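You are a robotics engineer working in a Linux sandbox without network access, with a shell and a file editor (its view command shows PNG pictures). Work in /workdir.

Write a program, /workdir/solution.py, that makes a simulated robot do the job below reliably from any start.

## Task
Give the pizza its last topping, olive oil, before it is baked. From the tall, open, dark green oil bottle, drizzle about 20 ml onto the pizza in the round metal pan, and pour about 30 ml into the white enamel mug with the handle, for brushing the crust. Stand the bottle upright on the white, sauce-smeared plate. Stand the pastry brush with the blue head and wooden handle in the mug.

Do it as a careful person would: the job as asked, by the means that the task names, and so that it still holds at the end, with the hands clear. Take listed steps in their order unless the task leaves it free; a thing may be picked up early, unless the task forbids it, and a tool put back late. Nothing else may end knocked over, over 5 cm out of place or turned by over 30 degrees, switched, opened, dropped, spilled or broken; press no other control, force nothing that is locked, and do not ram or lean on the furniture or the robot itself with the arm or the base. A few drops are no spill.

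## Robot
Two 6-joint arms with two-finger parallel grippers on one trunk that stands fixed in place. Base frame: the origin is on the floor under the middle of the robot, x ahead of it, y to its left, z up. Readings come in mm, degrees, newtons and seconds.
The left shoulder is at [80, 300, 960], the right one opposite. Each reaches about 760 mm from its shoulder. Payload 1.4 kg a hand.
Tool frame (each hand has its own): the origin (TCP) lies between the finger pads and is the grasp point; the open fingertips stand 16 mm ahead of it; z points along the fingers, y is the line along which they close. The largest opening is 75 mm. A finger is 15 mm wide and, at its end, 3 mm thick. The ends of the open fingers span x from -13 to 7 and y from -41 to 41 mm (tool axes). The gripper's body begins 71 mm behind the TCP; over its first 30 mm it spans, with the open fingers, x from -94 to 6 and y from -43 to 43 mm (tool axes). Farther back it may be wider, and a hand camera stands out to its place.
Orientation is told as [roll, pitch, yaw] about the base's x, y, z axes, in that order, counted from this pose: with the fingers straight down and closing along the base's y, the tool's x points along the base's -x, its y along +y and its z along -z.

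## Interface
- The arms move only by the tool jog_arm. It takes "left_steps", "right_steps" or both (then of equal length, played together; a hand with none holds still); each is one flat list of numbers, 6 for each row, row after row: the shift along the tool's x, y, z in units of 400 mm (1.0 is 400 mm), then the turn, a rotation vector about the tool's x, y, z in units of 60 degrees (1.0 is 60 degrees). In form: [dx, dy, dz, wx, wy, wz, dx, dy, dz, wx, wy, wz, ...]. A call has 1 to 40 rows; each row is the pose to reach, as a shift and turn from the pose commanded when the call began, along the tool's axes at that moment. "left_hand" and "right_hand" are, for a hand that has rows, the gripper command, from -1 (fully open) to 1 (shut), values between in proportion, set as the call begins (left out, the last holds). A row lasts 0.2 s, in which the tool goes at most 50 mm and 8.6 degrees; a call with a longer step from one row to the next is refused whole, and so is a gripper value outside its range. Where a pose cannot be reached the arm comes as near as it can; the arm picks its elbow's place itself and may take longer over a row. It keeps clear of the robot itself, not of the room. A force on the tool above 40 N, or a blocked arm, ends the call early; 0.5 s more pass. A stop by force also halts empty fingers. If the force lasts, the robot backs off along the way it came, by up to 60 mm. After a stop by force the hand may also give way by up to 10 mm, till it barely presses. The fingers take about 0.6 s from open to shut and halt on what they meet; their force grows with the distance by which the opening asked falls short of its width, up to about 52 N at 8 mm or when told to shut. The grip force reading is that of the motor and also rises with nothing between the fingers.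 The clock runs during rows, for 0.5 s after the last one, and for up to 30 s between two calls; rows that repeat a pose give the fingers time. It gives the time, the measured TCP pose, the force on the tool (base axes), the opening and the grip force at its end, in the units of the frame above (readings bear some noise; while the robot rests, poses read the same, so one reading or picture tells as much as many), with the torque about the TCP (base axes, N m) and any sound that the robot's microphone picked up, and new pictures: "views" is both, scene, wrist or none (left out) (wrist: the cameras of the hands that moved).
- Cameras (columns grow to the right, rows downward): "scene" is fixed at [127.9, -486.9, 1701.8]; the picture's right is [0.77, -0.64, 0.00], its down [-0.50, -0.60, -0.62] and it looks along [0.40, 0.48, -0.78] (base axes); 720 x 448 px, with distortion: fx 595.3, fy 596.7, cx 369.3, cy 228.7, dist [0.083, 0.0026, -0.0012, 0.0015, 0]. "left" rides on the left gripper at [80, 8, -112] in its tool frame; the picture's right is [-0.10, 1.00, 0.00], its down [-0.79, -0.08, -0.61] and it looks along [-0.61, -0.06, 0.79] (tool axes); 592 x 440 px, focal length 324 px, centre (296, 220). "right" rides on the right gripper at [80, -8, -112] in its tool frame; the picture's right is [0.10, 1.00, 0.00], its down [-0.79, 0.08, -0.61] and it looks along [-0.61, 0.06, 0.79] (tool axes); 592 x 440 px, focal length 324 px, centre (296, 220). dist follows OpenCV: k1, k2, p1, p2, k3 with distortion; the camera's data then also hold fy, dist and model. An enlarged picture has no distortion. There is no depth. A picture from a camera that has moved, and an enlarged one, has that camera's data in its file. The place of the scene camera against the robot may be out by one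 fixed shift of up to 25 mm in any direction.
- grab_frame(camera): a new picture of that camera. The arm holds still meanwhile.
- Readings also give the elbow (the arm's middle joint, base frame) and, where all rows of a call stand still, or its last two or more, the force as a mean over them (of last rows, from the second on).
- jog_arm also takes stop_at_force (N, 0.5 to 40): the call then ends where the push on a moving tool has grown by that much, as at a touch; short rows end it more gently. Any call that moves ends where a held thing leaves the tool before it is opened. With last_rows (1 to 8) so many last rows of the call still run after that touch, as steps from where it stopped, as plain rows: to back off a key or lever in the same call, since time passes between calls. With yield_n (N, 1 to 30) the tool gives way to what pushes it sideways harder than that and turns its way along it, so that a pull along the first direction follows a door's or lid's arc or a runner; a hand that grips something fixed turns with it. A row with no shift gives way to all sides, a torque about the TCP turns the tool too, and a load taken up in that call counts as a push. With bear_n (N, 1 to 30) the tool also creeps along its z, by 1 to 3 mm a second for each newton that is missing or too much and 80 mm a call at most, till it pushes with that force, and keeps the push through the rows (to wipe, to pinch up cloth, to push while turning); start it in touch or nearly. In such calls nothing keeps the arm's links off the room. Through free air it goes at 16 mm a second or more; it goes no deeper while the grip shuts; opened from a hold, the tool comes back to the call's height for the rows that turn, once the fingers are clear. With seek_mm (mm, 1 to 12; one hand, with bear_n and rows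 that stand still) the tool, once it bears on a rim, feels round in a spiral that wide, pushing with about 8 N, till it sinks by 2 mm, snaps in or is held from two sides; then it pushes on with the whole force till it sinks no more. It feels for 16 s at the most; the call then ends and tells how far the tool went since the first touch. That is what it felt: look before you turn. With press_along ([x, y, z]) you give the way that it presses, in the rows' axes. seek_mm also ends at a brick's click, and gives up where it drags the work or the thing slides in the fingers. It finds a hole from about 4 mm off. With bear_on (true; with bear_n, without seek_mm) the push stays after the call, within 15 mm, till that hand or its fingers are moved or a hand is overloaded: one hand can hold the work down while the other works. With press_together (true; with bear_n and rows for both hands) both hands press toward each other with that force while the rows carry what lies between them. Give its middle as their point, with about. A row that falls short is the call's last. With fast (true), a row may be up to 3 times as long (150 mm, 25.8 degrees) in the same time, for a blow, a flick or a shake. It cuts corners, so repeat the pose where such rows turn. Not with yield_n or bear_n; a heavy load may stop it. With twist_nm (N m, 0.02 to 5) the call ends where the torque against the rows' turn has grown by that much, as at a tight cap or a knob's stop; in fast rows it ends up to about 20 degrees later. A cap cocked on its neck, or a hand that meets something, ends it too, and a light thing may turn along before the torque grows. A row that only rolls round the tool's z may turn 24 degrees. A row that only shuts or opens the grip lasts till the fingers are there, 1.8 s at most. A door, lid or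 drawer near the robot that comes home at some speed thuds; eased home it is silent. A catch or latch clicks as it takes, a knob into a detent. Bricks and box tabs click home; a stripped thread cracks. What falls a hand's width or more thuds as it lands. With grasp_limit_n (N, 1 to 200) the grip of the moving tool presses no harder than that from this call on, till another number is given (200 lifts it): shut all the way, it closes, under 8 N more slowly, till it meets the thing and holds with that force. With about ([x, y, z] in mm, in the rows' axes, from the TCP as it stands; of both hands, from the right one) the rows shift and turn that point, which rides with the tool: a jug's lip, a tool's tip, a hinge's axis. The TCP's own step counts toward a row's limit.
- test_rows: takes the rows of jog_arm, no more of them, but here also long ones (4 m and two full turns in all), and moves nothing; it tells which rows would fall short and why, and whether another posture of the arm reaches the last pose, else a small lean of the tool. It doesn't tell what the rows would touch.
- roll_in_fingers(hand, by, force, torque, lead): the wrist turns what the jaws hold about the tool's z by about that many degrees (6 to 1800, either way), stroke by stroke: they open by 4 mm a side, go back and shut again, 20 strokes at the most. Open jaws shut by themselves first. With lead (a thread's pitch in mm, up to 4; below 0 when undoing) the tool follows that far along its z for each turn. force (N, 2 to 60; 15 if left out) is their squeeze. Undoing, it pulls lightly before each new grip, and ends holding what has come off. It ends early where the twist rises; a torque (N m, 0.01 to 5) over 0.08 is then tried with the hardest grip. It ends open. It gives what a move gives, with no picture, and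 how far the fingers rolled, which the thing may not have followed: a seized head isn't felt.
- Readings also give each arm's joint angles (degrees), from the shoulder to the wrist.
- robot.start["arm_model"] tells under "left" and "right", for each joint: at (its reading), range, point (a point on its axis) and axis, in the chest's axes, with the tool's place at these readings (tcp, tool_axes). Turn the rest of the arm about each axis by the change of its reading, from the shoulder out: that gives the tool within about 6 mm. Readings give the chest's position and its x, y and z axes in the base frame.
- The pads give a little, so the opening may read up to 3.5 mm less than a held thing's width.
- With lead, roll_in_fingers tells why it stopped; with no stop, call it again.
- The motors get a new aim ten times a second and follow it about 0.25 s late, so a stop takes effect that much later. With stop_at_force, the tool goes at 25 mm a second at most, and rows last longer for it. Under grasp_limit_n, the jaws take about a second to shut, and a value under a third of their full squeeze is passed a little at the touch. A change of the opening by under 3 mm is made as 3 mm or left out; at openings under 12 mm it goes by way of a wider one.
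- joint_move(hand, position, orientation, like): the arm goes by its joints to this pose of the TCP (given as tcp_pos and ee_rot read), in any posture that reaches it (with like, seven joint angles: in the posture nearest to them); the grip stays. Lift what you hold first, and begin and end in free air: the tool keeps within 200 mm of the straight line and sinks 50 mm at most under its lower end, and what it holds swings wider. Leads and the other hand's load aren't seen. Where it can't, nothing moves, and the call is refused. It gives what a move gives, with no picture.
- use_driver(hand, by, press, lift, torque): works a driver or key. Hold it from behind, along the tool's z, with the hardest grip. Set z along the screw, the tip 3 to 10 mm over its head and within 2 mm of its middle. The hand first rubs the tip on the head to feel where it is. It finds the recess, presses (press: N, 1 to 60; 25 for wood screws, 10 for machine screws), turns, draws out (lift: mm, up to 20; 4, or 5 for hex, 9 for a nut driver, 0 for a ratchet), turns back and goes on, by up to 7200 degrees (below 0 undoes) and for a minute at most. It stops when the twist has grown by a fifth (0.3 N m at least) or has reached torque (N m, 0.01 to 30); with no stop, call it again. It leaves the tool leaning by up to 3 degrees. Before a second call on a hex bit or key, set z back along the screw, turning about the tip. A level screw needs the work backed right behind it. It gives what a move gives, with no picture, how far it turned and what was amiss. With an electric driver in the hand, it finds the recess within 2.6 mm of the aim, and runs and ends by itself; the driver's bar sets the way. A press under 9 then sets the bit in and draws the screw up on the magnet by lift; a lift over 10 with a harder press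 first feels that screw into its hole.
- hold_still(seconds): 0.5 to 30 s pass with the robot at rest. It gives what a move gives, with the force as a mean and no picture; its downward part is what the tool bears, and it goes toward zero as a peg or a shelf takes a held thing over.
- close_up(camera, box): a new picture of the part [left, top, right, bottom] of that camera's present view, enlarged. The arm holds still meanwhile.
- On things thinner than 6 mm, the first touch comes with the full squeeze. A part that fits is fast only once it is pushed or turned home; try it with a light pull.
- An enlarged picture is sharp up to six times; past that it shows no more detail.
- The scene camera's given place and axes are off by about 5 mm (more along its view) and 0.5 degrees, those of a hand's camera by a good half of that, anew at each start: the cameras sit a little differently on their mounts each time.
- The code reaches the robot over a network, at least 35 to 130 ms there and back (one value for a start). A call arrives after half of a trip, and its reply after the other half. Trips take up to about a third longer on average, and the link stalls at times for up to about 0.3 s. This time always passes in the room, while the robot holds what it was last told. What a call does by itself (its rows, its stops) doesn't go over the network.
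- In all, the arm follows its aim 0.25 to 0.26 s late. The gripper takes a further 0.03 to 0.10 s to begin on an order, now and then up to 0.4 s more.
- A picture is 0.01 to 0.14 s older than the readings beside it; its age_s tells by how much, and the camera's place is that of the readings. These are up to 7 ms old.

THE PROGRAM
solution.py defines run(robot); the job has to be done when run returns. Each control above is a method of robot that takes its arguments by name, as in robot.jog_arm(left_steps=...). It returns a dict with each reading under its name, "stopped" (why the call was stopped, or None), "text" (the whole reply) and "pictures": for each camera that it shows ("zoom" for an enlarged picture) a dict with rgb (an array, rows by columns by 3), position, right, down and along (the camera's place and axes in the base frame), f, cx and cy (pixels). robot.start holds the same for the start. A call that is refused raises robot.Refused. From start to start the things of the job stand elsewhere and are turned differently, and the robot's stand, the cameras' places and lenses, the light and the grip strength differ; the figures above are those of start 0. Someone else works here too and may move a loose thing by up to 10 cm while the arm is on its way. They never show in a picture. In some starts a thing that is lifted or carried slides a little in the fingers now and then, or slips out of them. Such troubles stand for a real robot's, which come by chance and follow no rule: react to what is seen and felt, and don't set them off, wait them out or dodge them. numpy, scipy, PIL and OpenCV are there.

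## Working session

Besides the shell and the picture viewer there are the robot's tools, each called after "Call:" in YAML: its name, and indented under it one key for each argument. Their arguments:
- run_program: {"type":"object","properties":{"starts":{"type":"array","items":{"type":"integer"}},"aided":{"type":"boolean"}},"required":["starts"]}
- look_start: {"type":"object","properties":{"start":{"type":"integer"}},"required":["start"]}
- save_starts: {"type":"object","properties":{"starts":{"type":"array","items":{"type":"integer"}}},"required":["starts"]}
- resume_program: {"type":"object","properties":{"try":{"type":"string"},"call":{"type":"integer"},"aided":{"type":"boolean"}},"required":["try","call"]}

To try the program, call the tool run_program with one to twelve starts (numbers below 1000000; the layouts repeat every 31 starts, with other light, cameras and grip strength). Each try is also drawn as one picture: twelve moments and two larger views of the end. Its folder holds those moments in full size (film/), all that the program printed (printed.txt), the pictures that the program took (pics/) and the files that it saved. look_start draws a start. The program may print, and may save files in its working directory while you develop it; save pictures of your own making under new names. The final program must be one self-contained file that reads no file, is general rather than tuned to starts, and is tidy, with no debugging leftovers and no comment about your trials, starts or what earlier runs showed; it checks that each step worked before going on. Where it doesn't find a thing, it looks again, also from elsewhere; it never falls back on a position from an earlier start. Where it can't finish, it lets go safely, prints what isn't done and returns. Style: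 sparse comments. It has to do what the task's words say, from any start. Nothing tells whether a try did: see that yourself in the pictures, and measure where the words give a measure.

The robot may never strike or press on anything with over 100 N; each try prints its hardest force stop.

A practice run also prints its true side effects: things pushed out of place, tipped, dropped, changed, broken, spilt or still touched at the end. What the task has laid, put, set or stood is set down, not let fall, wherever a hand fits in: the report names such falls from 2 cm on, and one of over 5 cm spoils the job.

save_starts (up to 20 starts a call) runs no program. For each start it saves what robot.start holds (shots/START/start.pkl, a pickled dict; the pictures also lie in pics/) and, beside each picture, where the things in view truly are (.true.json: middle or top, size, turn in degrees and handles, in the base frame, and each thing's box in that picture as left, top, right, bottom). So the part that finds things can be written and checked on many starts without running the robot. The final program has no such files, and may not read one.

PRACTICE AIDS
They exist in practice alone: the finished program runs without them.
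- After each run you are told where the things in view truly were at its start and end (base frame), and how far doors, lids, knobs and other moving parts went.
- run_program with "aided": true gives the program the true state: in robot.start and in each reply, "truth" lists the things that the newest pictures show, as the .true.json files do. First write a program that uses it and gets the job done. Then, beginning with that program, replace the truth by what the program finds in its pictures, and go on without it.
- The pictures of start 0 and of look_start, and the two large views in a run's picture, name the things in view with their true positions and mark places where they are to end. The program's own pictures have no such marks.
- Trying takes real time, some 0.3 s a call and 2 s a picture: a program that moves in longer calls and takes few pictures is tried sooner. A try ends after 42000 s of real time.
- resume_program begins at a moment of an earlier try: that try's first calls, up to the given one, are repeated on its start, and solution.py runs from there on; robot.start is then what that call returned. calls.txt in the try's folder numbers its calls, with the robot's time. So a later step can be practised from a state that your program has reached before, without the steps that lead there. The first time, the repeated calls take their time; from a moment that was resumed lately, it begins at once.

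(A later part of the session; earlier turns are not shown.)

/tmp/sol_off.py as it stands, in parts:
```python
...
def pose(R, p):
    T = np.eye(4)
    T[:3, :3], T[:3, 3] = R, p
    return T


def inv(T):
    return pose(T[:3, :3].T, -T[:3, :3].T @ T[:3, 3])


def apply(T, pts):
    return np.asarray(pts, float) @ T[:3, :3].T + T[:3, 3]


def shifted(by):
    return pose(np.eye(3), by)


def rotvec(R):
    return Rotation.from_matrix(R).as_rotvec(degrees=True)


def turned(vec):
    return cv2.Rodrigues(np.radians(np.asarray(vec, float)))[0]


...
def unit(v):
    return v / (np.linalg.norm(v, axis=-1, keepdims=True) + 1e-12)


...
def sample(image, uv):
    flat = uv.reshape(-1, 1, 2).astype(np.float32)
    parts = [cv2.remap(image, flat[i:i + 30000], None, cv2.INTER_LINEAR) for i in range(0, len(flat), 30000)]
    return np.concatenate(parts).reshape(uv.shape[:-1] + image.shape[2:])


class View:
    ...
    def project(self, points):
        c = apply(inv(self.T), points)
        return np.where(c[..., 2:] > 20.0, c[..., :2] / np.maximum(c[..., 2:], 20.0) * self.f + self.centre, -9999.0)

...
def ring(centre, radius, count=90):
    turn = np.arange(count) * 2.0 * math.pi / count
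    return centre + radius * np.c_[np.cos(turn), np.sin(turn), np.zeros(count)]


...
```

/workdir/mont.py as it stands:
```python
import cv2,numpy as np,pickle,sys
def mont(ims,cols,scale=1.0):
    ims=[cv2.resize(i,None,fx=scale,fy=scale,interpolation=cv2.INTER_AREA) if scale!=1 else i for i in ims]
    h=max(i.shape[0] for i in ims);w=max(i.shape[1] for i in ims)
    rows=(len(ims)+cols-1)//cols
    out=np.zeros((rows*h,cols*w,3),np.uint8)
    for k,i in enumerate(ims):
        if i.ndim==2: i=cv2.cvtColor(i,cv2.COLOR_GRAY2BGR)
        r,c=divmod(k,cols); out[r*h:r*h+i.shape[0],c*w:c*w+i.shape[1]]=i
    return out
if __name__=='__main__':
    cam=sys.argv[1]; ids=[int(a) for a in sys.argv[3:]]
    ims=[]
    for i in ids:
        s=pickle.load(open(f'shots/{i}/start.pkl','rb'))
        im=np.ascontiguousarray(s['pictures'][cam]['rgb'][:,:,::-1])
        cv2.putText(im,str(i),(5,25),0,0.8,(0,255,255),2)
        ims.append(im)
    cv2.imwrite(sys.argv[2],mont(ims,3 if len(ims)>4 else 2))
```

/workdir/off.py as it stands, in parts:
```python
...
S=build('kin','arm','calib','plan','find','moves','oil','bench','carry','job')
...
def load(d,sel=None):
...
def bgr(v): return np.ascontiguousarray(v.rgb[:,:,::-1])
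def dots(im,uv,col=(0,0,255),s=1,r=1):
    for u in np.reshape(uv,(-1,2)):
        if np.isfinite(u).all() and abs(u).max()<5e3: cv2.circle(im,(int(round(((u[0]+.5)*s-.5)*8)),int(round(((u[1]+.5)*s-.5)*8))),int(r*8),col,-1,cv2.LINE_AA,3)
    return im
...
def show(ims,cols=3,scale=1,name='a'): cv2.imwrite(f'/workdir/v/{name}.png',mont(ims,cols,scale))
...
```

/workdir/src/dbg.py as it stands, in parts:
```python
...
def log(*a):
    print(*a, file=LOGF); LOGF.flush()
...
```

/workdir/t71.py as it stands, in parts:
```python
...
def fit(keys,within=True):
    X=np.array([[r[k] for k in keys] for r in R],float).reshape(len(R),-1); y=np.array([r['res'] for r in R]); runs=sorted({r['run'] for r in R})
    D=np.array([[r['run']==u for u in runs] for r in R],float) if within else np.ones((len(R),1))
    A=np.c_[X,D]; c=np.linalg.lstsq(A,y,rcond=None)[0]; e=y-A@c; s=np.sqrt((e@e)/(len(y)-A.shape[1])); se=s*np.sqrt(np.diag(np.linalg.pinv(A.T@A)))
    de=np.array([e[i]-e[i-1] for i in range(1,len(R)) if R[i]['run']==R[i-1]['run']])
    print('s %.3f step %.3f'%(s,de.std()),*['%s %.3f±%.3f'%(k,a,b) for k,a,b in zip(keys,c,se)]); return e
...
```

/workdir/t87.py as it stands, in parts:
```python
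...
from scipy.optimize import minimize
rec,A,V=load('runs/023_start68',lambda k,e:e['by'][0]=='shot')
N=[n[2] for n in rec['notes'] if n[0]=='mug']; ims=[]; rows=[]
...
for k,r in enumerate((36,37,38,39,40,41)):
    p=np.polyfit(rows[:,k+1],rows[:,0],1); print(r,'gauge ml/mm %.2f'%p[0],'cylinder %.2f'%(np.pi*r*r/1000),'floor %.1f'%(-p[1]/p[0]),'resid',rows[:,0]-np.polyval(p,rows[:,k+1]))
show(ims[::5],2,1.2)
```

```bash
cd /workdir; cat > t88.py <<'EOF'
from off import *
from scipy.optimize import least_squares
np.set_printoptions(precision=2)
rec,A,V=load('runs/023_start68',lambda k,e:e['by'][0]=='shot')
N=[n[2] for n in rec['notes'] if n[0]=='mug']; ims=[]; rows=[]; print('table',N[0]['table'],N[0]['mug'][:3,3])
def radial(v,M,uv,z):
    W=S.inv(M)@v.T; d=np.c_[(uv-v.centre)/v.f,np.ones(len(uv))]@W[:3,:3].T
    return W[:3,3]+d*((z-W[2,3])/d[:,2])[:,None]
def normals(uv):
    a=S.unit(np.roll(uv,-1,0)-np.roll(uv,1,0)); n=np.c_[-a[:,1],a[:,0]]
    return n*np.sign(((uv-uv.mean(0))*n).sum(1))[:,None]
R=float(os.environ.get('R',43))
for n in N[2:]:
    v=V[n['view']]; c=n['mug'][:3,3].copy(); g=cv2.GaussianBlur(v.log[...,0],(0,0),.8)
    M=S.shifted(c+78*S.UP); t=np.arange(-18,18.1,.25)
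    for it in range(4):
        uv=v.project(S.apply(M,S.ring(np.zeros(3),R,240))); nn=normals(uv)
        prof=S.sample(g,uv[:,None]+nn[:,None]*t[:,None]); d=np.gradient(prof,axis=1)
        i0=d[:,:len(t)//2+8].argmin(1); i1=d[:,len(t)//2-8:].argmax(1)+len(t)//2-8; w=t[i1]-t[i0]
        ok=(abs(w-np.median(w))<2.5)&(d.max(1)>.02); P=(uv+nn*((t[i0]+t[i1])/2)[:,None])[ok]
        mv=lambda x:M@S.pose(S.turned([x[3],x[4],0]),x[:3])
        r=least_squares(lambda x:np.linalg.norm(radial(v,mv(x),P,0)[:,:2],axis=1)-R,np.zeros(5),loss='cauchy',f_scale=.2); M=mv(r.x)
    dist=np.linalg.norm(M[:3,3]-v.T[:3,3]); s='%3.0f rim %s tilt %s rms %.2f n%d width %.1f dist %.0f'%(n['poured'],M[:3,3]-c,S.rotvec(M[:3,:3])[:2],np.median(abs(r.fun)),ok.sum(),np.median(w)*dist/v.f,dist)
    away=S.unit(-S.apply(S.inv(M),v.T[:3,3])*[1,1,0]); G=cv2.GaussianBlur(v.log.mean(2),(0,0),1.)
    def edge(z,r):
        P=S.ring(z*S.UP,r,360); P=P[S.unit(P*[1,1,0])@away>0.45]
        return (S.sample(G,v.project(S.apply(M,P+.5*S.UP)))-S.sample(G,v.project(S.apply(M,P-.5*S.UP)))).mean()
    zs=np.arange(-76,-30,.1); x=np.array([39.,zs[np.argmax([edge(z,39) for z in zs])]]); t=np.arange(-5,5.1,.25)
    for it in range(4):
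        Q=S.ring(x[1]*S.UP,x[0],360); uv=v.project(S.apply(M,Q)); nn=normals(uv); vis=np.linalg.norm(radial(v,M,uv,0)[:,:2],axis=1)<R-5
        d=np.gradient(S.sample(G,uv[:,None]+nn[:,None]*t[:,None]),axis=1); ok=vis&(d.max(1)>.008); P=(uv+nn*t[d.argmax(1)][:,None])[ok]
        r=least_squares(lambda x:np.linalg.norm(radial(v,M,P,x[1])[:,:2],axis=1)-x[0],x,loss='cauchy',f_scale=.15); x=r.x
    z40=least_squares(lambda x:np.linalg.norm(radial(v,M,P,x[0])[:,:2],axis=1)-40,x[1:],loss='cauchy',f_scale=.15).x[0]
    print(s,'| oil r %.2f z %.2f rms %.2f n%d  z(r=40) %.2f'%(x[0],x[1]+78,np.median(abs(r.fun)),ok.sum(),z40+78)); rows.append([n['poured'],x[0],x[1]+78,z40+78])
    im=cv2.resize(bgr(v),None,fx=2,fy=2); dots(im,v.project(S.apply(M,S.ring(np.zeros(3),R,60))),s=2); dots(im,P[::4],(0,255,255),s=2)
    for z in (-78,-70,-60,-40,-20): dots(im,v.project(S.apply(M,S.ring(z*S.UP,43,120))),(255,0,255) if z<-75 else (255,255,0),s=2)
    ims.append(im)
rows=np.array(rows[1:])
for k in (2,3):
    p=np.polyfit(rows[:,k],rows[:,0],1); print('gauge ml/mm %.2f'%p[0],'floor %.1f'%(-p[1]/p[0]),'resid',rows[:,0]-np.polyval(p,rows[:,k]))
show(ims[-2:-1],1,1)
EOF
python t88.py
```

```text
table 741.3010186313447 [402.41 -51.07 741.75]
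 16 rim [ 0.18 -3.49 77.92] tilt [0.07 0.28] rms 0.08 n131 width 3.0 dist 214 | oil r 31.33 z 25.20 rms 0.61 n133  z(r=40) 11.88
 30 rim [-0.14 -3.69 78.36] tilt [0.16 0.23] rms 0.08 n131 width 3.0 dist 214 | oil r 38.98 z 9.60 rms 0.15 n146  z(r=40) 7.92
 52 rim [-0.31 -3.31 78.44] tilt [0.15 0.19] rms 0.09 n134 width 3.0 dist 213 | oil r 38.78 z 14.06 rms 0.18 n151  z(r=40) 12.11
 78 rim [-0.13 -3.47 78.16] tilt [0.19 0.23] rms 0.08 n127 width 3.0 dist 213 | oil r 38.93 z 18.65 rms 0.17 n155  z(r=40) 16.72
 97 rim [ 0.1  -2.78 78.01] tilt [-0.01  0.28] rms 0.08 n138 width 3.0 dist 214 | oil r 39.03 z 21.85 rms 0.09 n159  z(r=40) 20.21
116 rim [-0.47 -3.54 78.19] tilt [0.12 0.18] rms 0.08 n130 width 3.0 dist 213 | oil r 38.73 z 26.16 rms 0.11 n163  z(r=40) 24.17
139 rim [-0.18 -3.42 78.23] tilt [0.04 0.22] rms 0.08 n140 width 3.0 dist 214 | oil r 39.02 z 30.11 rms 0.11 n166  z(r=40) 28.54
gauge ml/mm 5.29 floor 3.9 resid [ 0.4  -1.09  0.01  1.98 -1.83  0.53]
gauge ml/mm 5.26 floor 2.1 resid [-0.45 -0.37  0.69  1.21 -0.66 -0.42]
```

View /workdir/v/a.png

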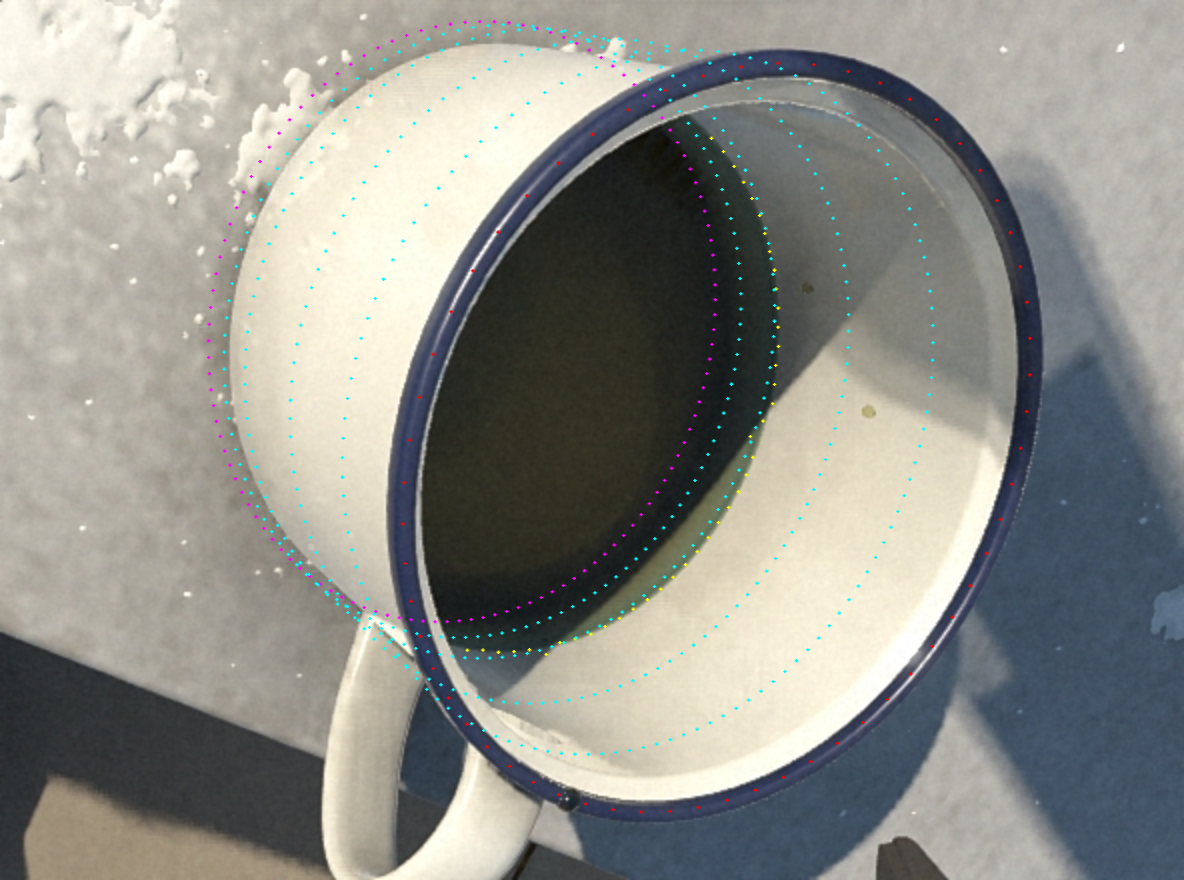

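```bash
cd /workdir; grep -l "strokes.pkl" t*.py; cat t70.py; timeout 300 python t70.py | tail -3; timeout 200 python t71.py
```

```text
t49.py
t50.py
t70.py
t71.py
from off import *
rows=[]
for d in sorted(glob.glob('runs/01[5-9]_*')+glob.glob('runs/0[2-9]*')):
    if not os.path.exists(d+'/rec.pkl'): continue
    rec=pickle.load(open(d+'/rec.pkl','rb')); st=[(n,k) for t,n,k in rec['notes'] if t=='stroke']
    L=[l for l in open(d+'/log.txt') if l.startswith(('STROKE','measure','pick'))]
    V=None;i=0;pend=None;grip=0
    for l in L:
        if l.startswith('pick') and 'bottle' in l and 'True' in l: grip+=1
        if l.startswith('STROKE'): pend=dict(st[i][1]); i+=1; pend['grip_no']=grip
        elif l.startswith('measure') and 'RAISED' not in l:
            v=float(l.split("'V ")[1].split("'")[0])
            if pend:
                ins=[float(x) for x in l.split('array([')[-1].split('])')[0].split(',')]
                pend.update(run=d[5:],amount=V-v,after_inside=ins); rows.append(pend); pend=None
            V=v
pickle.dump(rows,open('/tmp/strokes.pkl','wb')); print(len(rows))
last=None
for r in rows:
    if r['run']!=last: print('\n'+r['run'],r['hand'],'V%.0f'%r['volume'],end=': '); last=r['run']; g=r['grip_no']
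    if r['grip_no']!=g: print('|',end=' '); g=r['grip_no']
    print('%s%.2f(%.1f)'%(r['name'][0],r['extra']-S.extra_tilt(r['amount']),r['amount']),end=' ')
022_start70 right V394: p-0.25(9.7) p-0.38(5.9) p-0.68(3.9) m-0.39(6.4) m-0.42(8.2) m-0.73(8.9) m-0.52(1.6) m-0.74(2.5) 
022_start72 right V464: p0.58(1.9) p-0.03(11.5) p0.26(1.3) p0.03(2.5) p-0.13(2.7) m0.51(3.0) m0.53(6.4) m0.30(8.5) m0.63(2.2) m0.36(4.4) m0.66(0.4) | m0.05(3.1) 
023_start68 right V510: m0.26(6.8) m0.46(9.0) m0.58(14.5) m0.31(22.2) m0.11(25.3) m0.24(18.9) m0.26(19.0) m0.07(23.2) s 0.302 step 0.368
s 0.290 step 0.347 mug 0.164±0.032
s 0.300 step 0.366 gz 0.009±0.004
s 0.295 step 0.370 gx -0.036±0.009
s 0.300 step 0.364 gz2 0.006±0.003
s 0.288 step 0.354 gx2 -0.043±0.008
s 0.301 step 0.369 turn -0.015±0.011
s 0.289 step 0.348 skew 0.012±0.002
s 0.302 step 0.367 d 0.011±0.056
s 0.297 step 0.354 late -0.155±0.048
s 0.300 step 0.365 after -0.069±0.033
s 0.293 step 0.352 missz 0.011±0.002
s 0.302 step 0.367 dz 0.001±0.005
s 0.302 step 0.367 V -0.057±0.103
s 0.290 step 0.348 pitch 0.012±0.002
s 0.300 step 0.363 q5 -0.002±0.001
s 0.299 step 0.362 q4 -0.005±0.002
s 0.294 step 0.353 reach -0.060±0.014
s 0.302 step 0.369 rollx 0.061±0.078
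s 0.271 step 0.375 extra 0.339±0.039
s 0.290 step 0.347 mug 0.155±0.033 gz 0.005±0.004
s 0.290 step 0.343 mug 0.161±0.032 gz2 0.005±0.003
s 0.276 step 0.336 mug 0.364±0.047 gz2 0.008±0.003 V 0.823±0.146
s 0.276 step 0.331 mug 0.343±0.051 gz 0.008±0.004 dz 0.010±0.005 V 0.827±0.146 late -0.071±0.057
s 0.258 step 0.349 mug -0.107±0.146 gz 0.007±0.004 dz 0.011±0.004 V 0.404±0.173 late -0.184±0.061 skew 0.016±0.009 turn -0.004±0.010 gx -0.023±0.010 extra 0.259±0.047
s 0.354 step 0.348 mug -0.256±0.127 gz 0.010±0.003 dz 0.004±0.005 V 0.236±0.043 late -0.091±0.061 skew 0.026±0.008 turn 0.028±0.011 gx -0.044±0.008
```

```bash
cd /workdir; cat > t89.py <<'EOF'
from t71 import *
R=[r for r in R if r['run'][:3] in('018','019','020','021','022')]
for name in('pan','mug'):
    d=np.array([b['res']-a['res'] for a,b in zip(R,R[1:]) if a['run']==b['run'] and a['name']==b['name']==name and a['grip_no']==b['grip_no']])
    print(name,len(d),'step mean %.2f sd %.2f'%(d.mean(),d.std()),np.percentile(d,[1,5,25,50,75,95,99]))
    e=np.array([r['res']-r['bias'] for r in R if r['name']==name]); print('  res-bias',len(e),e.mean().round(2),e.std().round(2),np.percentile(e,[0,1,5,25,50,75,95]))
    f=np.array([b['res']-b['bias'] for a,b in zip([R[-1]]+R,R) if b['name']==name and (a['run']!=b['run'] or a['name']!=name)]); print('  first',len(f),f.mean().round(2),f.std().round(2),np.sort(f))
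E={n:np.array([r['res']-r['bias'] for r in R if r['name']==n]) for n in('pan','mug')}
rng=np.random.default_rng(0); N=100000; et=lambda a:(np.maximum(a,.8)/2.9)**(1/2.3)
def sim(first,share,least,stop):
    out=[]
    for n,D,st in zip(E,(20,30),stop):
        got=np.zeros(N); book=np.zeros(N); cnt=0; g0=rng.normal(0,.4,N)
        for k in range(19):
            act=D-book>=st*D; want=np.maximum(least,(first if k==0 else share)*(D-book))
            a=2.9*np.maximum(et(want)-rng.choice(E[n],N)-rng.normal(0,.08,N),0)**2.3*act; got+=a; book=np.where(act,got+rng.normal(0,.4,N)-g0,book); cnt=cnt+act
        e=(got-D)/D*100; out.append('%s n %.1f mean %.1f >10 %.3f >15 %.3f >20 %.4f >25 %.4f'%(n,cnt.mean(),e.mean(),*[(abs(e)>x).mean() for x in(10,15,20,25)]))
    print(first,share,least,stop,*out,sep=' | ')
sim(.33,.45,2,(.09,.09)); sim(.33,.45,2,(.07,.05)); sim(.33,.35,2,(.07,.05)); sim(.3,.35,1.5,(.07,.05)); sim(.3,.3,1.5,(.08,.06)); sim(.3,.3,1.2,(.08,.06)); sim(.3,.4,1.2,(.08,.06))
EOF
python t89.py
```

```text
pan 72 step mean -0.12 sd 0.30 [-1.061 -0.509 -0.22  -0.101  0.033  0.255  0.325]
  res-bias 109 -0.05 0.28 [-1.699 -0.592 -0.468 -0.194 -0.068  0.154  0.323]
  first 28 -0.05 0.28 [-0.593 -0.495 -0.341 -0.308 -0.297 -0.253 -0.233 -0.226 -0.226 -0.223 -0.193 -0.182 -0.146 -0.121 -0.114 -0.088 -0.088  0.089  0.116  0.158  0.169  0.18   0.191  0.224
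  0.284  0.375  0.418  0.581]
mug 120 step mean -0.02 sd 0.37 [-0.857 -0.578 -0.242 -0.046  0.209  0.64   0.879]
  res-bias 156 0.22 0.36 [-0.743 -0.533 -0.226 -0.007  0.197  0.409  0.993]
  first 27 0.47 0.32 [-0.125  0.022  0.028  0.077  0.214  0.239  0.286  0.286  0.315  0.324  0.344  0.371  0.394  0.409  0.426  0.458  0.5    0.54   0.6    0.671  0.7    0.715  0.847  0.927
  1.012  1.102  1.102]
0.33 | 0.45 | 2 | (0.09, 0.09) | pan n 3.9 mean 3.6 >10 0.177 >15 0.075 >20 0.0505 >25 0.0401 | mug n 6.3 mean -4.1 >10 0.093 >15 0.013 >20 0.0024 >25 0.0003
0.33 | 0.45 | 2 | (0.07, 0.05) | pan n 4.1 mean 5.5 >10 0.172 >15 0.088 >20 0.0581 >25 0.0440 | mug n 7.1 mean -0.2 >10 0.051 >15 0.022 >20 0.0068 >25 0.0011
0.33 | 0.35 | 2 | (0.07, 0.05) | pan n 4.7 mean 5.7 >10 0.170 >15 0.091 >20 0.0628 >25 0.0498 | mug n 8.6 mean -0.4 >10 0.041 >15 0.018 >20 0.0063 >25 0.0011
0.3 | 0.35 | 1.5 | (0.07, 0.05) | pan n 5.0 mean 4.4 >10 0.136 >15 0.073 >20 0.0539 >25 0.0473 | mug n 9.2 mean -1.1 >10 0.035 >15 0.012 >20 0.0023 >25 0.0002
0.3 | 0.3 | 1.5 | (0.08, 0.06) | pan n 5.3 mean 3.6 >10 0.145 >15 0.072 >20 0.0560 >25 0.0506 | mug n 10.2 mean -2.2 >10 0.028 >15 0.008 >20 0.0012 >25 0.0000
0.3 | 0.3 | 1.2 | (0.08, 0.06) | pan n 5.5 mean 2.6 >10 0.132 >15 0.062 >20 0.0517 >25 0.0497 | mug n 10.5 mean -2.7 >10 0.025 >15 0.005 >20 0.0003 >25 0.0000
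0.3 | 0.4 | 1.2 | (0.08, 0.06) | pan n 4.6 mean 2.7 >10 0.134 >15 0.058 >20 0.0455 >25 0.0431 | mug n 8.2 mean -2.5 >10 0.034 >15 0.007 >20 0.0006 >25 0.0000
```

```bash
cd /workdir; cat > t90.py <<'EOF'
from t71 import *
import t71
np.set_printoptions(precision=2)
R=[r for r in R if r['run'][:3] in('018','019','020','021','022')]
last=None
for r in R:
    if r['name']!='pan': continue
    print(r['run'][:3]+r['run'][-2:] if r['run']!=last else '     ','g%d res %5.2f -b %5.2f amt %4.1f late %.2f after %.2f'%(r['grip_no'],r['res'],r['res']-r['bias'],r['amount'],r['late'],r['after']),'off',r['off'][1:],'q',r['q'][1:].round(),'dz %.0f'%r['dz'],'<<<' if r['res']-r['bias']<-.42 else ''); last=r['run']
t71.R=[r for r in R if r['name']=='pan' and r['res']-r['bias']>-1]
for r in t71.R:
    for j in range(6): r['o%d'%j]=r['off'][j]; r['a%d'%j]=r['off_after'][j]
fit([])
for k in 'V late after d o1 o2 o3 o4 o5 a5 missz gz dz reach q5 q4'.split(): fit(['V',k]) if k!='V' else fit([k])
EOF
python t90.py
```

```text
01835 g1 res -0.23 -b -0.23 amt 10.4 late 1.89 after 1.57 off [ 1.85  0.57  0.05 -0.32 -0.92] q [ 81.  46. -35. 133. -75.] dz 6 
      g1 res -0.32 -b -0.08 amt  5.6 late 1.29 after 1.33 off [ 1.69  0.61 -0.7  -0.07 -0.69] q [ 69.  72. -49. 132. -75.] dz 0 
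      g1 res -0.57 -b -0.19 amt  3.9 late 1.70 after 1.88 off [ 1.45  0.76 -0.11 -0.42 -0.84] q [ 69.  72. -49. 132. -75.] dz 8 
01837 g1 res -0.18 -b -0.18 amt  9.7 late 1.11 after 1.44 off [ 1.37  0.72 -0.12  0.06 -0.3 ] q [ 78.  51. -38. 133. -76.] dz 1 
      g1 res -0.04 -b  0.16 amt  3.8 late 1.29 after 1.83 off [ 1.26  0.61 -0.72 -0.28 -0.84] q [ 71.  66. -46. 132. -76.] dz 10 
      g1 res -0.42 -b -0.25 amt  5.4 late 1.39 after 1.58 off [ 1.25  0.45 -0.23  0.04 -0.64] q [ 71.  66. -46. 131. -76.] dz 5 
01839 g1 res -0.31 -b -0.31 amt 11.5 late 1.33 after 1.58 off [ 1.74  0.36  0.25 -0.35 -0.46] q [ 83.  42. -35. 125. -76.] dz 6 
      g1 res -0.37 -b -0.07 amt  4.9 late 1.34 after 1.20 off [ 1.68  0.32 -0.36 -0.27 -0.75] q [ 79.  51. -39. 126. -76.] dz 4 
      g3 res -0.66 -b -0.24 amt  4.3 late 1.05 after 1.12 off [ 1.37  0.51 -0.12 -0.36 -0.31] q [ 75.  59. -43. 124. -76.] dz 5 
01841 g1 res -0.23 -b -0.23 amt 10.3 late 1.70 after 1.02 off [ 2.04 -0.63 -0.26  0.1  -1.  ] q [ 78.  51. -36. 150. -75.] dz 5 
      g1 res  0.13 -b  0.37 amt  2.1 late 0.88 after 1.03 off [ 1.4  -0.27 -0.02  0.26 -0.17] q [ 68.  71. -46. 151. -75.] dz 5 
      g1 res -0.06 -b -0.01 amt  3.9 late 1.05 after 1.56 off [ 1.41  0.06 -0.37 -0.22 -0.43] q [ 68.  72. -48. 150. -75.] dz 7 
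      g1 res -0.14 -b -0.00 amt  2.5 late 1.17 after 0.96 off [ 1.24  0.47 -0.52 -0.11 -0.45] q [ 64.  81. -52. 150. -75.] dz -2 
01942 g1 res -0.23 -b -0.23 amt 10.3 late 0.70 after 0.77 off [ 1.67 -0.47 -0.31  0.04 -0.28] q [ 80.  48. -36. 133. -77.] dz 2 
      g1 res -0.66 -b -0.42 amt  9.5 late 0.84 after 0.68 off [ 1.34  0.22 -1.08 -0.12 -0.75] q [ 73.  63. -44. 133. -76.] dz -0 
01943 g1 res -0.11 -b -0.11 amt  8.8 late 0.60 after 0.73 off [ 1.91  0.17 -0.35 -0.27 -0.28] q [ 74.  60. -43. 117. -76.] dz 4 
      g1 res -0.23 -b -0.07 amt  6.3 late 0.91 after 0.96 off [ 1.82  0.27 -0.32 -0.13 -0.68] q [ 74.  61. -43. 116. -76.] dz 15 
01944 g1 res  0.09 -b  0.09 amt  6.4 late 1.27 after 0.90 off [ 1.95  0.11 -0.13 -0.26 -0.97] q [ 76.  59. -43. 115. -76.] dz 14 
      g1 res  0.20 -b  0.22 amt  4.6 late 0.56 after 0.55 off [ 1.93  0.04 -0.37 -0.34 -0.35] q [ 75.  60. -44. 113. -77.] dz 7 
      g2 res -0.14 -b -0.20 amt  6.4 late 0.63 after 0.80 off [ 1.84  0.18 -0.63 -0.03 -0.46] q [ 74.  62. -45. 113. -76.] dz 3 
      g2 res -0.45 -b -0.29 amt  4.7 late 0.80 after 0.94 off [ 1.49  0.76 -1.35 -0.48 -0.68] q [ 74.  61. -44. 113. -76.] dz 6 
01945 g1 res -0.34 -b -0.34 amt 12.0 late 1.30 after 1.10 off [ 1.62  0.46  0.2  -0.28 -0.4 ] q [ 76.  56. -41. 133. -78.] dz -0 
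      g1 res -0.50 -b -0.18 amt  5.7 late 1.17 after 0.97 off [ 1.33  0.86 -0.43 -0.28 -0.48] q [ 70.  69. -48. 133. -78.] dz -0 
      g1 res -0.68 -b -0.16 amt  3.6 late 1.20 after 1.37 off [ 1.79  0.16 -0.17 -0.02 -0.55] q [ 69.  70. -48. 133. -78.] dz -0 
01946 g1 res -0.59 -b -0.59 amt 16.2 late 1.24 after 1.11 off [ 1.43  0.99 -0.95 -0.44 -0.68] q [ 78.  51. -38. 133. -77.] dz 3 <<<
      g1 res -0.80 -b -0.30 amt  4.8 late 0.95 after 1.19 off [ 1.18  0.71  0.08 -0.42 -0.22] q [ 67.  74. -50. 134. -76.] dz -2 
01947 g1 res  0.28 -b  0.28 amt  4.5 late 0.70 after 0.94 off [ 1.31  0.6  -0.89  0.17 -0.22] q [ 78.  53. -38. 133. -73.] dz 7 
      g1 res  0.30 -b  0.19 amt  5.7 late 1.06 after 1.11 off [ 1.28  0.29 -0.62  0.13 -0.67] q [ 77.  54. -39. 133. -73.] dz 7 
      g1 res  0.32 -b  0.15 amt  3.6 late 0.61 after 1.08 off [ 1.11  0.69 -1.51 -0.2  -0.49] q [ 79.  51. -37. 132. -74.] dz 0 
      g1 res  0.17 -b -0.04 amt  3.4 late 0.94 after 1.00 off [ 1.46  0.16 -0.73 -0.07 -0.65] q [ 79.  49. -36. 132. -74.] dz 16 
      g3 res -0.49 -b -0.58 amt  7.8 late 1.21 after 0.85 off [ 1.76  0.42 -0.6  -0.01 -0.51] q [ 77.  53. -37. 134. -73.] dz 6 <<<
02043 g1 res -0.15 -b -0.15 amt  8.3 late 0.71 after 0.72 off [ 1.85  0.23 -0.49 -0.38 -0.47] q [ 74.  60. -43. 117. -76.] dz -0 
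      g1 res -0.18 -b -0.01 amt  5.4 late 0.77 after 0.63 off [ 1.95 -0.02 -0.12 -0.07 -0.5 ] q [ 74.  60. -43. 117. -75.] dz 5 
      g1 res -0.14 -b  0.09 amt  2.3 late 0.83 after 0.74 off [ 1.89  0.33 -0.72 -0.27 -0.64] q [ 74.  61. -43. 117. -75.] dz 0 
      g1 res  0.04 -b  0.27 amt  0.2 late 0.70 after 0.69 off [ 1.8   0.22 -0.47  0.25 -0.46] q [ 68.  73. -50. 116. -75.] dz 0 
      g1 res  0.08 -b  0.24 amt  0.9 late 0.67 after 0.66 off [ 1.62  0.33 -0.35 -0.3  -0.34] q [ 74.  60. -43. 117. -75.] dz 0 
      g1 res  0.16 -b  0.27 amt  0.5 late 0.46 after 0.63 off [ 1.95  0.21 -0.58 -0.31 -0.23] q [ 74.  61. -43. 117. -75.] dz 4 
      g1 res -0.22 -b -0.19 amt  3.2 late 0.50 after 0.69 off [ 1.8   0.33 -0.66 -0.26 -0.29] q [ 74.  61. -44. 116. -76.] dz -0 
02047 g1 res  0.38 -b  0.38 amt  3.2 late 1.16 after 1.42 off [ 1.71 -0.01 -0.84  0.08 -0.87] q [ 77.  55. -38. 134. -73.] dz 14 
      g1 res -0.07 -b -0.19 amt 10.0 late 1.24 after 1.19 off [ 1.74  0.13 -0.7   0.06 -0.81] q [ 76.  55. -39. 134. -73.] dz 10 
      g2 res -0.38 -b -0.06 amt  3.5 late 1.00 after 0.95 off [ 1.12  0.65 -0.97 -0.15 -0.65] q [ 76.  56. -39. 132. -73.] dz 4 
      g2 res -0.15 -b  0.27 amt  0.8 late 0.76 after 1.00 off [ 1.36  0.29 -0.6  -0.18 -0.35] q [ 76.  56. -39. 132. -73.] dz 8 
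      g2 res -0.25 -b  0.10 amt  1.5 late 0.71 after 0.77 off [ 1.32  0.27 -1.3   0.   -0.57] q [ 76.  56. -39. 132. -73.] dz -0 
02048 g1 res -0.19 -b -0.19 amt  8.9 late 0.65 after 0.51 off [ 1.28  0.7  -0.62 -0.31 -0.49] q [ 76.  57. -41. 119. -75.] dz -0 
      g1 res -0.16 -b  0.04 amt  4.7 late 0.90 after 0.99 off [ 1.32  0.57 -0.19 -0.13 -0.68] q [ 77.  56. -41. 119. -75.] dz 4 
      g1 res -0.37 -b -0.13 amt  3.9 late 1.00 after 0.94 off [ 1.81 -0.27 -0.49 -0.32 -0.83] q [ 70.  70. -48. 119. -75.] dz 8 
      g1 res -0.12 -b  0.27 amt  0.7 late 0.48 after 0.83 off [ 1.2   0.76 -0.83 -0.09 -0.38] q [ 71.  68. -47. 120. -75.] dz 2 
      g1 res -2.02 -b -1.70 amt 26.1 late 1.06 after 0.57 off [ 1.31  0.65 -0.92 -0.08 -0.83] q [ 71.  67. -46. 119. -75.] dz 8 <<<
02049 g2 res  0.12 -b  0.12 amt  5.4 late 1.25 after 1.08 off [ 1.58  0.99 -0.04 -0.54 -0.21] q [ 77.  53. -38. 133. -75.] dz -0 
      g2 res  0.17 -b  0.17 amt  4.9 late 1.11 after 1.24 off [ 1.13  1.41  0.11 -0.8  -0.01] q [ 62.  86. -56. 133. -76.] dz -0 
      g2 res -0.04 -b -0.07 amt  5.0 late 1.53 after 1.77 off [ 1.89  0.36  0.03 -0.59 -0.61] q [ 62.  86. -56. 133. -76.] dz 7 
      g2 res -0.02 -b  0.06 amt  1.8 late 1.33 after 1.60 off [ 1.45  0.8   0.2  -0.39 -0.32] q [ 62.  86. -56. 132. -75.] dz 15 
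      g2 res  0.17 -b  0.27 amt  0.7 late 1.74 after 2.01 off [ 1.38  1.17  0.04 -0.34 -0.75] q [ 70.  68. -46. 130. -76.] dz 13 
      g3 res -0.39 -b -0.12 amt  2.7 late 1.42 after 1.27 off [ 0.87  0.94 -0.69 -0.49 -1.07] q [ 70.  68. -46. 133. -75.] dz 6 
02052 g2 res -0.49 -b -0.49 amt 13.3 late 0.59 after 0.64 off [ 1.48  0.41 -0.46 -0.46 -0.33] q [ 74.  61. -43. 118. -75.] dz 5 <<<
      g2 res -0.58 -b -0.13 amt  4.0 late 0.90 after 0.71 off [ 1.24  0.94 -0.97  0.05 -0.74] q [ 68.  72. -48. 119. -74.] dz 8 
      g3 res -0.92 -b -0.07 amt  2.4 late 0.79 after 0.74 off [ 1.58  0.24 -0.26 -0.03 -0.56] q [ 72.  64. -44. 118. -74.] dz 8 
02053 g1 res -0.22 -b -0.22 amt  9.3 late 0.54 after 0.58 off [ 1.53  0.24 -0.06 -0.28 -0.28] q [ 71.  68. -48. 117. -78.] dz 0 
      g1 res -0.29 -b -0.06 amt  5.4 late 0.50 after 0.61 off [ 1.71 -0.05 -0.54 -0.18 -0.42] q [ 59.  95. -63. 117. -78.] dz 0 
      g1 res -0.42 -b -0.08 amt  2.9 late 0.47 after 0.61 off [ 1.64  0.11 -0.43 -0.44 -0.31] q [ 59.  95. -63. 117. -77.] dz 0 
      g1 res -0.70 -b -0.25 amt  3.7 late 0.71 after 0.43 off [ 1.38  0.16 -0.38 -0.35 -0.6 ] q [ 59.  96. -63. 117. -77.] dz 0 
02147 g1 res  0.16 -b  0.16 amt  5.0 late 0.44 after 0.32 off [ 1.56  0.25 -0.65 -0.22 -0.29] q [ 77.  55. -39. 118. -74.] dz 7 
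      g1 res  0.34 -b  0.31 amt  3.8 late 0.60 after 0.81 off [ 1.38  0.39 -0.39 -0.15 -0.43] q [ 76.  56. -40. 116. -74.] dz 19 
      g4 res -0.23 -b -0.09 amt  6.0 late 0.73 after 0.52 off [ 1.83  0.29 -0.87  0.1  -0.49] q [ 72.  66. -45. 118. -74.] dz 13 
      g4 res  0.08 -b  0.34 amt  0.1 late 0.40 after 0.73 off [ 1.48  0.66 -0.57 -0.17 -0.22] q [ 72.  65. -44. 117. -74.] dz 0 
      g4 res  0.18 -b  0.33 amt  0.8 late 0.64 after 0.81 off [ 1.6   0.41 -0.25  0.05 -0.32] q [ 72.  65. -45. 117. -74.] dz 13 
      g5 res -0.17 -b  0.14 amt  1.3 late 0.92 after 0.85 off [ 1.74  0.49 -1.12 -0.1  -0.78] q [ 72.  66. -45. 118. -73.] dz 14 
      g5 res -0.36 -b -0.07 amt  2.4 late 1.00 after 0.93 off [ 1.69  0.28 -0.85  0.08 -0.84] q [ 71.  66. -45. 117. -74.] dz 6 
02148 g1 res  0.19 -b  0.19 amt  4.7 late 0.61 after 0.82 off [ 1.58 -0.09 -0.31 -0.05 -0.48] q [ 76.  57. -42. 119. -75.] dz 6 
      g1 res  0.01 -b -0.03 amt  7.2 late 0.64 after 0.47 off [ 1.62 -0.18 -0.92  0.08 -0.58] q [ 76.  58. -42. 118. -75.] dz -0 
      g1 res -0.30 -b -0.26 amt  6.0 late 0.83 after 0.79 off [ 1.15  0.48 -0.54  0.04 -0.65] q [ 76.  59. -42. 118. -75.] dz 9 
      g1 res -0.39 -b -0.10 amt  2.6 late 0.78 after 0.79 off [ 1.29  0.62 -1.18  0.04 -0.66] q [ 70.  71. -49. 117. -75.] dz 9 
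02154 g1 res -0.12 -b -0.12 amt  8.0 late 1.43 after 1.22 off [ 1.83  0.06  0.08 -0.34 -0.62] q [ 80.  49. -38. 129. -78.] dz 8 
      g1 res  0.13 -b  0.28 amt  3.0 late 1.10 after 1.18 off [ 1.93 -0.32  0.22 -0.23 -0.41] q [ 80.  47. -37. 129. -78.] dz 5 
      g1 res  0.19 -b  0.26 amt  2.2 late 1.51 after 1.46 off [ 1.56  0.57 -0.23 -0.26 -0.76] q [ 80.  47. -37. 129. -78.] dz 11 
      g2 res -0.69 -b -0.43 amt  6.9 late 1.17 after 1.10 off [ 1.6   0.01 -0.15 -0.4  -0.58] q [ 79.  50. -38. 129. -77.] dz 8 <<<
02156 g1 res  0.22 -b  0.22 amt  4.4 late 0.83 after 1.14 off [ 0.84  0.51 -0.79 -0.31 -0.58] q [ 74.  62. -44. 137. -76.] dz 0 
      g1 res  0.07 -b  0.02 amt  6.8 late 0.95 after 0.96 off [ 1.25  0.35 -1.19 -0.31 -0.88] q [ 74.  61. -43. 137. -77.] dz 0 
      g1 res  0.09 -b  0.08 amt  3.3 late 0.79 after 1.23 off [ 1.03  0.4  -0.6   0.11 -0.52] q [ 73.  62. -44. 137. -76.] dz 3 
      g1 res  0.05 -b  0.06 amt  2.1 late 0.56 after 0.42 off [ 0.5   1.12 -1.1  -0.38 -0.41] q [ 74.  61. -43. 138. -76.] dz 0 
      g1 res -0.05 -b -0.02 amt  2.1 late 0.82 after 0.71 off [ 1.1   0.51 -0.87 -0.06 -0.47] q [ 74.  60. -42. 137. -76.] dz 0 
02158 g1 res -0.30 -b -0.30 amt 10.3 late 0.75 after 0.64 off [ 1.31  0.42 -1.17 -0.26 -0.68] q [ 72.  65. -45. 118. -73.] dz 0 
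      g1 res -0.55 -b -0.26 amt  7.0 late 0.69 after 0.71 off [ 1.04  0.57 -1.34 -0.14 -0.68] q [ 59.  94. -61. 118. -73.] dz 0 
      g1 res -0.58 -b -0.03 amt  2.2 late 0.66 after 0.76 off [ 1.37  0.3  -1.58  0.01 -0.7 ] q [ 59.  94. -60. 117. -73.] dz 0 
02159 g1 res -0.09 -b -0.09 amt  7.6 late 1.06 after 0.82 off [ 1.38  0.92 -0.44 -0.18 -0.38] q [ 79.  51. -38. 134. -77.] dz 8 
      g1 res -0.68 -b -0.55 amt 12.6 late 1.10 after 1.20 off [ 1.36  0.69 -0.34 -0.39 -0.33] q [ 80.  49. -37. 134. -77.] dz 0 <<<
02261 g1 res -0.09 -b -0.09 amt  7.6 late 0.88 after 1.05 off [ 1.49 -0.04 -1.2  -0.06 -0.8 ] q [ 77.  54. -38. 134. -74.] dz 0 
      g1 res  0.17 -b  0.29 amt  3.1 late 0.80 after 1.02 off [ 1.39  0.01 -0.79 -0.06 -0.66] q [ 77.  53. -38. 134. -74.] dz 0 
      g1 res -0.55 -b -0.51 amt  9.8 late 1.23 after 0.99 off [ 1.57 -0.08 -0.58 -0.   -0.9 ] q [ 77.  53. -38. 134. -74.] dz 0 <<<
02263 g1 res  0.18 -b  0.18 amt  4.8 late 0.82 after 0.73 off [ 1.02  0.48 -0.61 -0.19 -0.47] q [ 79.  48. -35. 135. -76.] dz -0 
      g1 res -0.15 -b -0.19 amt  9.1 late 1.49 after 1.22 off [ 1.34  0.44 -0.38  0.06 -0.91] q [ 79.  49. -36. 135. -76.] dz 11 
      g1 res -0.30 -b -0.12 amt  3.6 late 0.89 after 0.94 off [ 0.88  0.86 -0.91 -0.01 -0.56] q [ 73.  60. -41. 135. -75.] dz 0 
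      g1 res -0.46 -b -0.14 amt  2.9 late 1.14 after 0.86 off [ 1.38  0.22 -0.8  -0.07 -0.86] q [ 73.  60. -41. 135. -75.] dz 2 
02266 g1 res  0.17 -b  0.17 amt  4.9 late 0.80 after 1.10 off [ 1.39 -0.18 -0.28  0.19 -0.44] q [ 81.  46. -36. 133. -77.] dz -0 
      g1 res -0.02 -b -0.05 amt  7.4 late 0.80 after 1.06 off [ 1.08  0.38 -0.56 -0.29 -0.47] q [ 69.  72. -49. 133. -77.] dz -0 
      g1 res -0.40 -b -0.34 amt  6.6 late 0.94 after 0.83 off [ 1.34  0.14 -0.38 -0.05 -0.46] q [ 69.  72. -50. 133. -77.] dz -0 
02268 g1 res  0.42 -b  0.42 amt  2.9 late 0.83 after 1.05 off [ 1.47  0.48 -0.17 -0.02 -0.15] q [ 78.  51. -37. 133. -73.] dz -0 
      g1 res  0.16 -b  0.02 amt  7.5 late 0.95 after 1.24 off [ 1.61  0.32 -0.59 -0.19 -0.42] q [ 72.  65. -45. 133. -73.] dz -0 
      g1 res  0.14 -b  0.04 amt  4.0 late 0.69 after 1.13 off [ 1.37  0.27 -0.75 -0.24 -0.38] q [ 72.  66. -45. 133. -73.] dz -0 
      g1 res  0.07 -b  0.00 amt  2.5 late 0.82 after 1.11 off [ 1.3   0.48 -0.7  -0.43 -0.41] q [ 66.  77. -51. 133. -73.] dz -0 
      g1 res  0.08 -b  0.06 amt  1.7 late 0.84 after 1.35 off [ 1.47  0.69 -0.62 -0.32 -0.26] q [ 78.  51. -36. 133. -73.] dz -0 
02270 g1 res -0.25 -b -0.25 amt  9.7 late 0.65 after 0.83 off [ 1.04  0.82 -0.74 -0.43 -0.27] q [ 82.  45. -36. 124. -78.] dz 0 
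      g1 res -0.38 -b -0.13 amt  5.9 late 0.63 after 0.93 off [ 1.65 -0.45 -0.62  0.12 -0.47] q [ 74.  61. -44. 123. -78.] dz 0 
      g1 res -0.68 -b -0.28 amt  3.9 late 0.96 after 0.96 off [ 1.23  0.2  -0.19 -0.2  -0.47] q [ 81.  46. -36. 123. -77.] dz 0 
02272 g1 res  0.58 -b  0.58 amt  1.9 late 0.60 after 0.73 off [ 1.25  0.52 -0.86  0.05 -0.48] q [ 75.  57. -41. 118. -75.] dz 0 
      g1 res -0.03 -b -0.25 amt 11.5 late 0.73 after 0.71 off [ 1.33  0.33 -0.85  0.15 -0.54] q [ 65.  80. -54. 117. -76.] dz 2 
      g1 res  0.26 -b  0.30 amt  1.3 late 0.66 after 0.83 off [ 1.2   0.64 -1.27 -0.13 -0.63] q [ 65.  80. -53. 117. -75.] dz 6 
      g1 res  0.03 -b -0.02 amt  2.5 late 0.36 after 0.46 off [ 1.19  0.32 -1.02  0.09 -0.35] q [ 61.  89. -58. 118. -75.] dz -2 
      g1 res -0.13 -b -0.12 amt  2.7 late 0.66 after 0.53 off [ 1.13  0.58 -0.92  0.05 -0.52] q [ 74.  59. -42. 117. -75.] dz -0 
s 0.241 step 0.246
s 0.194 step 0.266 V 1.957±0.294
s 0.183 step 0.252 V 2.004±0.277 late -0.339±0.101
s 0.192 step 0.261 V 1.995±0.292 after 0.180±0.108
s 0.168 step 0.231 V 2.120±0.256 d 0.468±0.089
s 0.193 step 0.261 V 2.072±0.305 o1 -0.139±0.104
s 0.195 step 0.263 V 2.002±0.299 o2 0.066±0.077
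s 0.195 step 0.266 V 1.914±0.310 o3 0.035±0.076
s 0.195 step 0.266 V 1.972±0.296 o4 0.097±0.136
s 0.188 step 0.258 V 1.876±0.286 o5 0.258±0.101
s 0.194 step 0.264 V 1.985±0.295 a5 -0.127±0.122
s 0.195 step 0.266 V 2.058±0.337 missz 0.008±0.012
s 0.177 step 0.240 V 2.418±0.289 gz 0.017±0.004
s 0.193 step 0.262 V 1.954±0.293 dz 0.007±0.006
s 0.195 step 0.267 V 1.995±0.339 reach -0.032±0.140
s 0.195 step 0.265 V 2.023±0.318 q5 -0.020±0.036
s 0.195 step 0.267 V 2.001±0.346 q4 -0.001±0.005
```

```bash
cd /workdir; cat > t91.py <<'EOF'
from t71 import *
R=[r for r in R if r['run'][:3] in('018','019','020','021','022') and r['res']-r['bias']>-1.2]
def replay(b0,up,down,dp,dm,da,step,regrip):
    E={'pan':[],'mug':[]}; last=None
    for r in R:
        if not last or last['run']!=r['run']: b=b0
        else:
            if last['name']!=r['name']: b+=step
            if last['grip_no']!=r['grip_no']: b-=regrip
        e=r['res']-b; E[r['name']].append(e); b+=(up if e>0 else down)*e-(dp+da*r['amount'] if r['name']=='pan' else dm); last=r
    return {k:np.array(v) for k,v in E.items()}
N=40000; et=lambda a:(np.maximum(a,.8)/2.9)**(1/2.3)
def sim(p,first=.33,share=.4,least=1.5,stop=(.07,.05)):
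    out=[]; E=replay(*p); rng=np.random.default_rng(0)
    for n,D,st in zip(E,(20,30),stop):
        got=np.zeros(N); book=np.zeros(N); cnt=0; g0=rng.normal(0,.4,N)
        for k in range(19):
            act=D-book>=st*D; want=np.maximum(least,(first if k==0 else share)*(D-book))
            a=2.9*np.maximum(et(want)-rng.choice(E[n],N)-rng.normal(0,.1,N),0)**2.3*act; got+=a; book=np.where(act,got+rng.normal(0,.4,N)-g0,book); cnt=cnt+act
        e=(got-D)/D*100; out.append('%s %.2f±%.2f n %.1f mean %.1f >10 %.3f >15 %.3f >20 %.4f >25 %.4f'%(n,E[n].mean(),E[n].std(),cnt.mean(),e.mean(),*[(abs(e)>x).mean() for x in(10,15,20,25)]))
    print(p,share,least,*out,sep=' | ')
sim((0,.45,.8,.05,.05,0,0,.25),share=.45,least=2,stop=(.09,.09))
sim((0,.45,.8,.05,.05,0,0,.25))
sim((-.05,.45,.8,.1,.05,0,0,.4))
sim((-.05,.45,.8,.0,.02,.02,.2,.4))
sim((-.05,.45,.8,.0,.0,.025,.2,.4))
sim((-.05,.45,.8,.0,.0,.025,.0,.4))
sim((-.05,.45,.8,.0,.0,.025,.3,.4),share=.45)
sim((-.05,.45,.8,.0,.0,.025,.3,.4),share=.45,least=2)
EOF
python t91.py
```

```text
(0, 0.45, 0.8, 0.05, 0.05, 0, 0, 0.25) | 0.45 | 2 | pan -0.03±0.23 n 4.0 mean -0.6 >10 0.144 >15 0.038 >20 0.0136 >25 0.0049 | mug 0.23±0.35 n 6.5 mean -3.6 >10 0.101 >15 0.034 >20 0.0326 >25 0.0295
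(0, 0.45, 0.8, 0.05, 0.05, 0, 0, 0.25) | 0.4 | 1.5 | pan -0.03±0.23 n 4.7 mean -0.1 >10 0.098 >15 0.029 >20 0.0093 >25 0.0026 | mug 0.23±0.35 n 8.5 mean -0.3 >10 0.054 >15 0.046 >20 0.0426 >25 0.0351
(-0.05, 0.45, 0.8, 0.1, 0.05, 0, 0, 0.4) | 0.4 | 1.5 | pan 0.06±0.24 n 5.6 mean -1.1 >10 0.076 >15 0.017 >20 0.0047 >25 0.0009 | mug 0.28±0.37 n 9.4 mean -0.5 >10 0.057 >15 0.050 >20 0.0453 >25 0.0351
(-0.05, 0.45, 0.8, 0.0, 0.02, 0.02, 0.2, 0.4) | 0.4 | 1.5 | pan 0.07±0.23 n 5.8 mean -1.3 >10 0.074 >15 0.016 >20 0.0041 >25 0.0008 | mug 0.17±0.35 n 7.4 mean -0.0 >10 0.052 >15 0.042 >20 0.0389 >25 0.0347
(-0.05, 0.45, 0.8, 0.0, 0.0, 0.025, 0.2, 0.4) | 0.4 | 1.5 | pan 0.10±0.24 n 6.2 mean -1.5 >10 0.075 >15 0.015 >20 0.0041 >25 0.0008 | mug 0.16±0.35 n 7.2 mean 0.2 >10 0.056 >15 0.042 >20 0.0386 >25 0.0352
(-0.05, 0.45, 0.8, 0.0, 0.0, 0.025, 0.0, 0.4) | 0.4 | 1.5 | pan 0.10±0.24 n 6.2 mean -1.5 >10 0.075 >15 0.015 >20 0.0041 >25 0.0008 | mug 0.23±0.39 n 8.0 mean 0.2 >10 0.060 >15 0.047 >20 0.0430 >25 0.0386
(-0.05, 0.45, 0.8, 0.0, 0.0, 0.025, 0.3, 0.4) | 0.45 | 1.5 | pan 0.10±0.24 n 5.6 mean -1.4 >10 0.077 >15 0.015 >20 0.0041 >25 0.0009 | mug 0.13±0.34 n 6.1 mean 0.4 >10 0.052 >15 0.037 >20 0.0333 >25 0.0317
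(-0.05, 0.45, 0.8, 0.0, 0.0, 0.025, 0.3, 0.4) | 0.45 | 2 | pan 0.10±0.24 n 5.4 mean -0.3 >10 0.098 >15 0.029 >20 0.0099 >25 0.0034 | mug 0.13±0.34 n 6.0 mean 1.2 >10 0.065 >15 0.039 >20 0.0329 >25 0.0309
```

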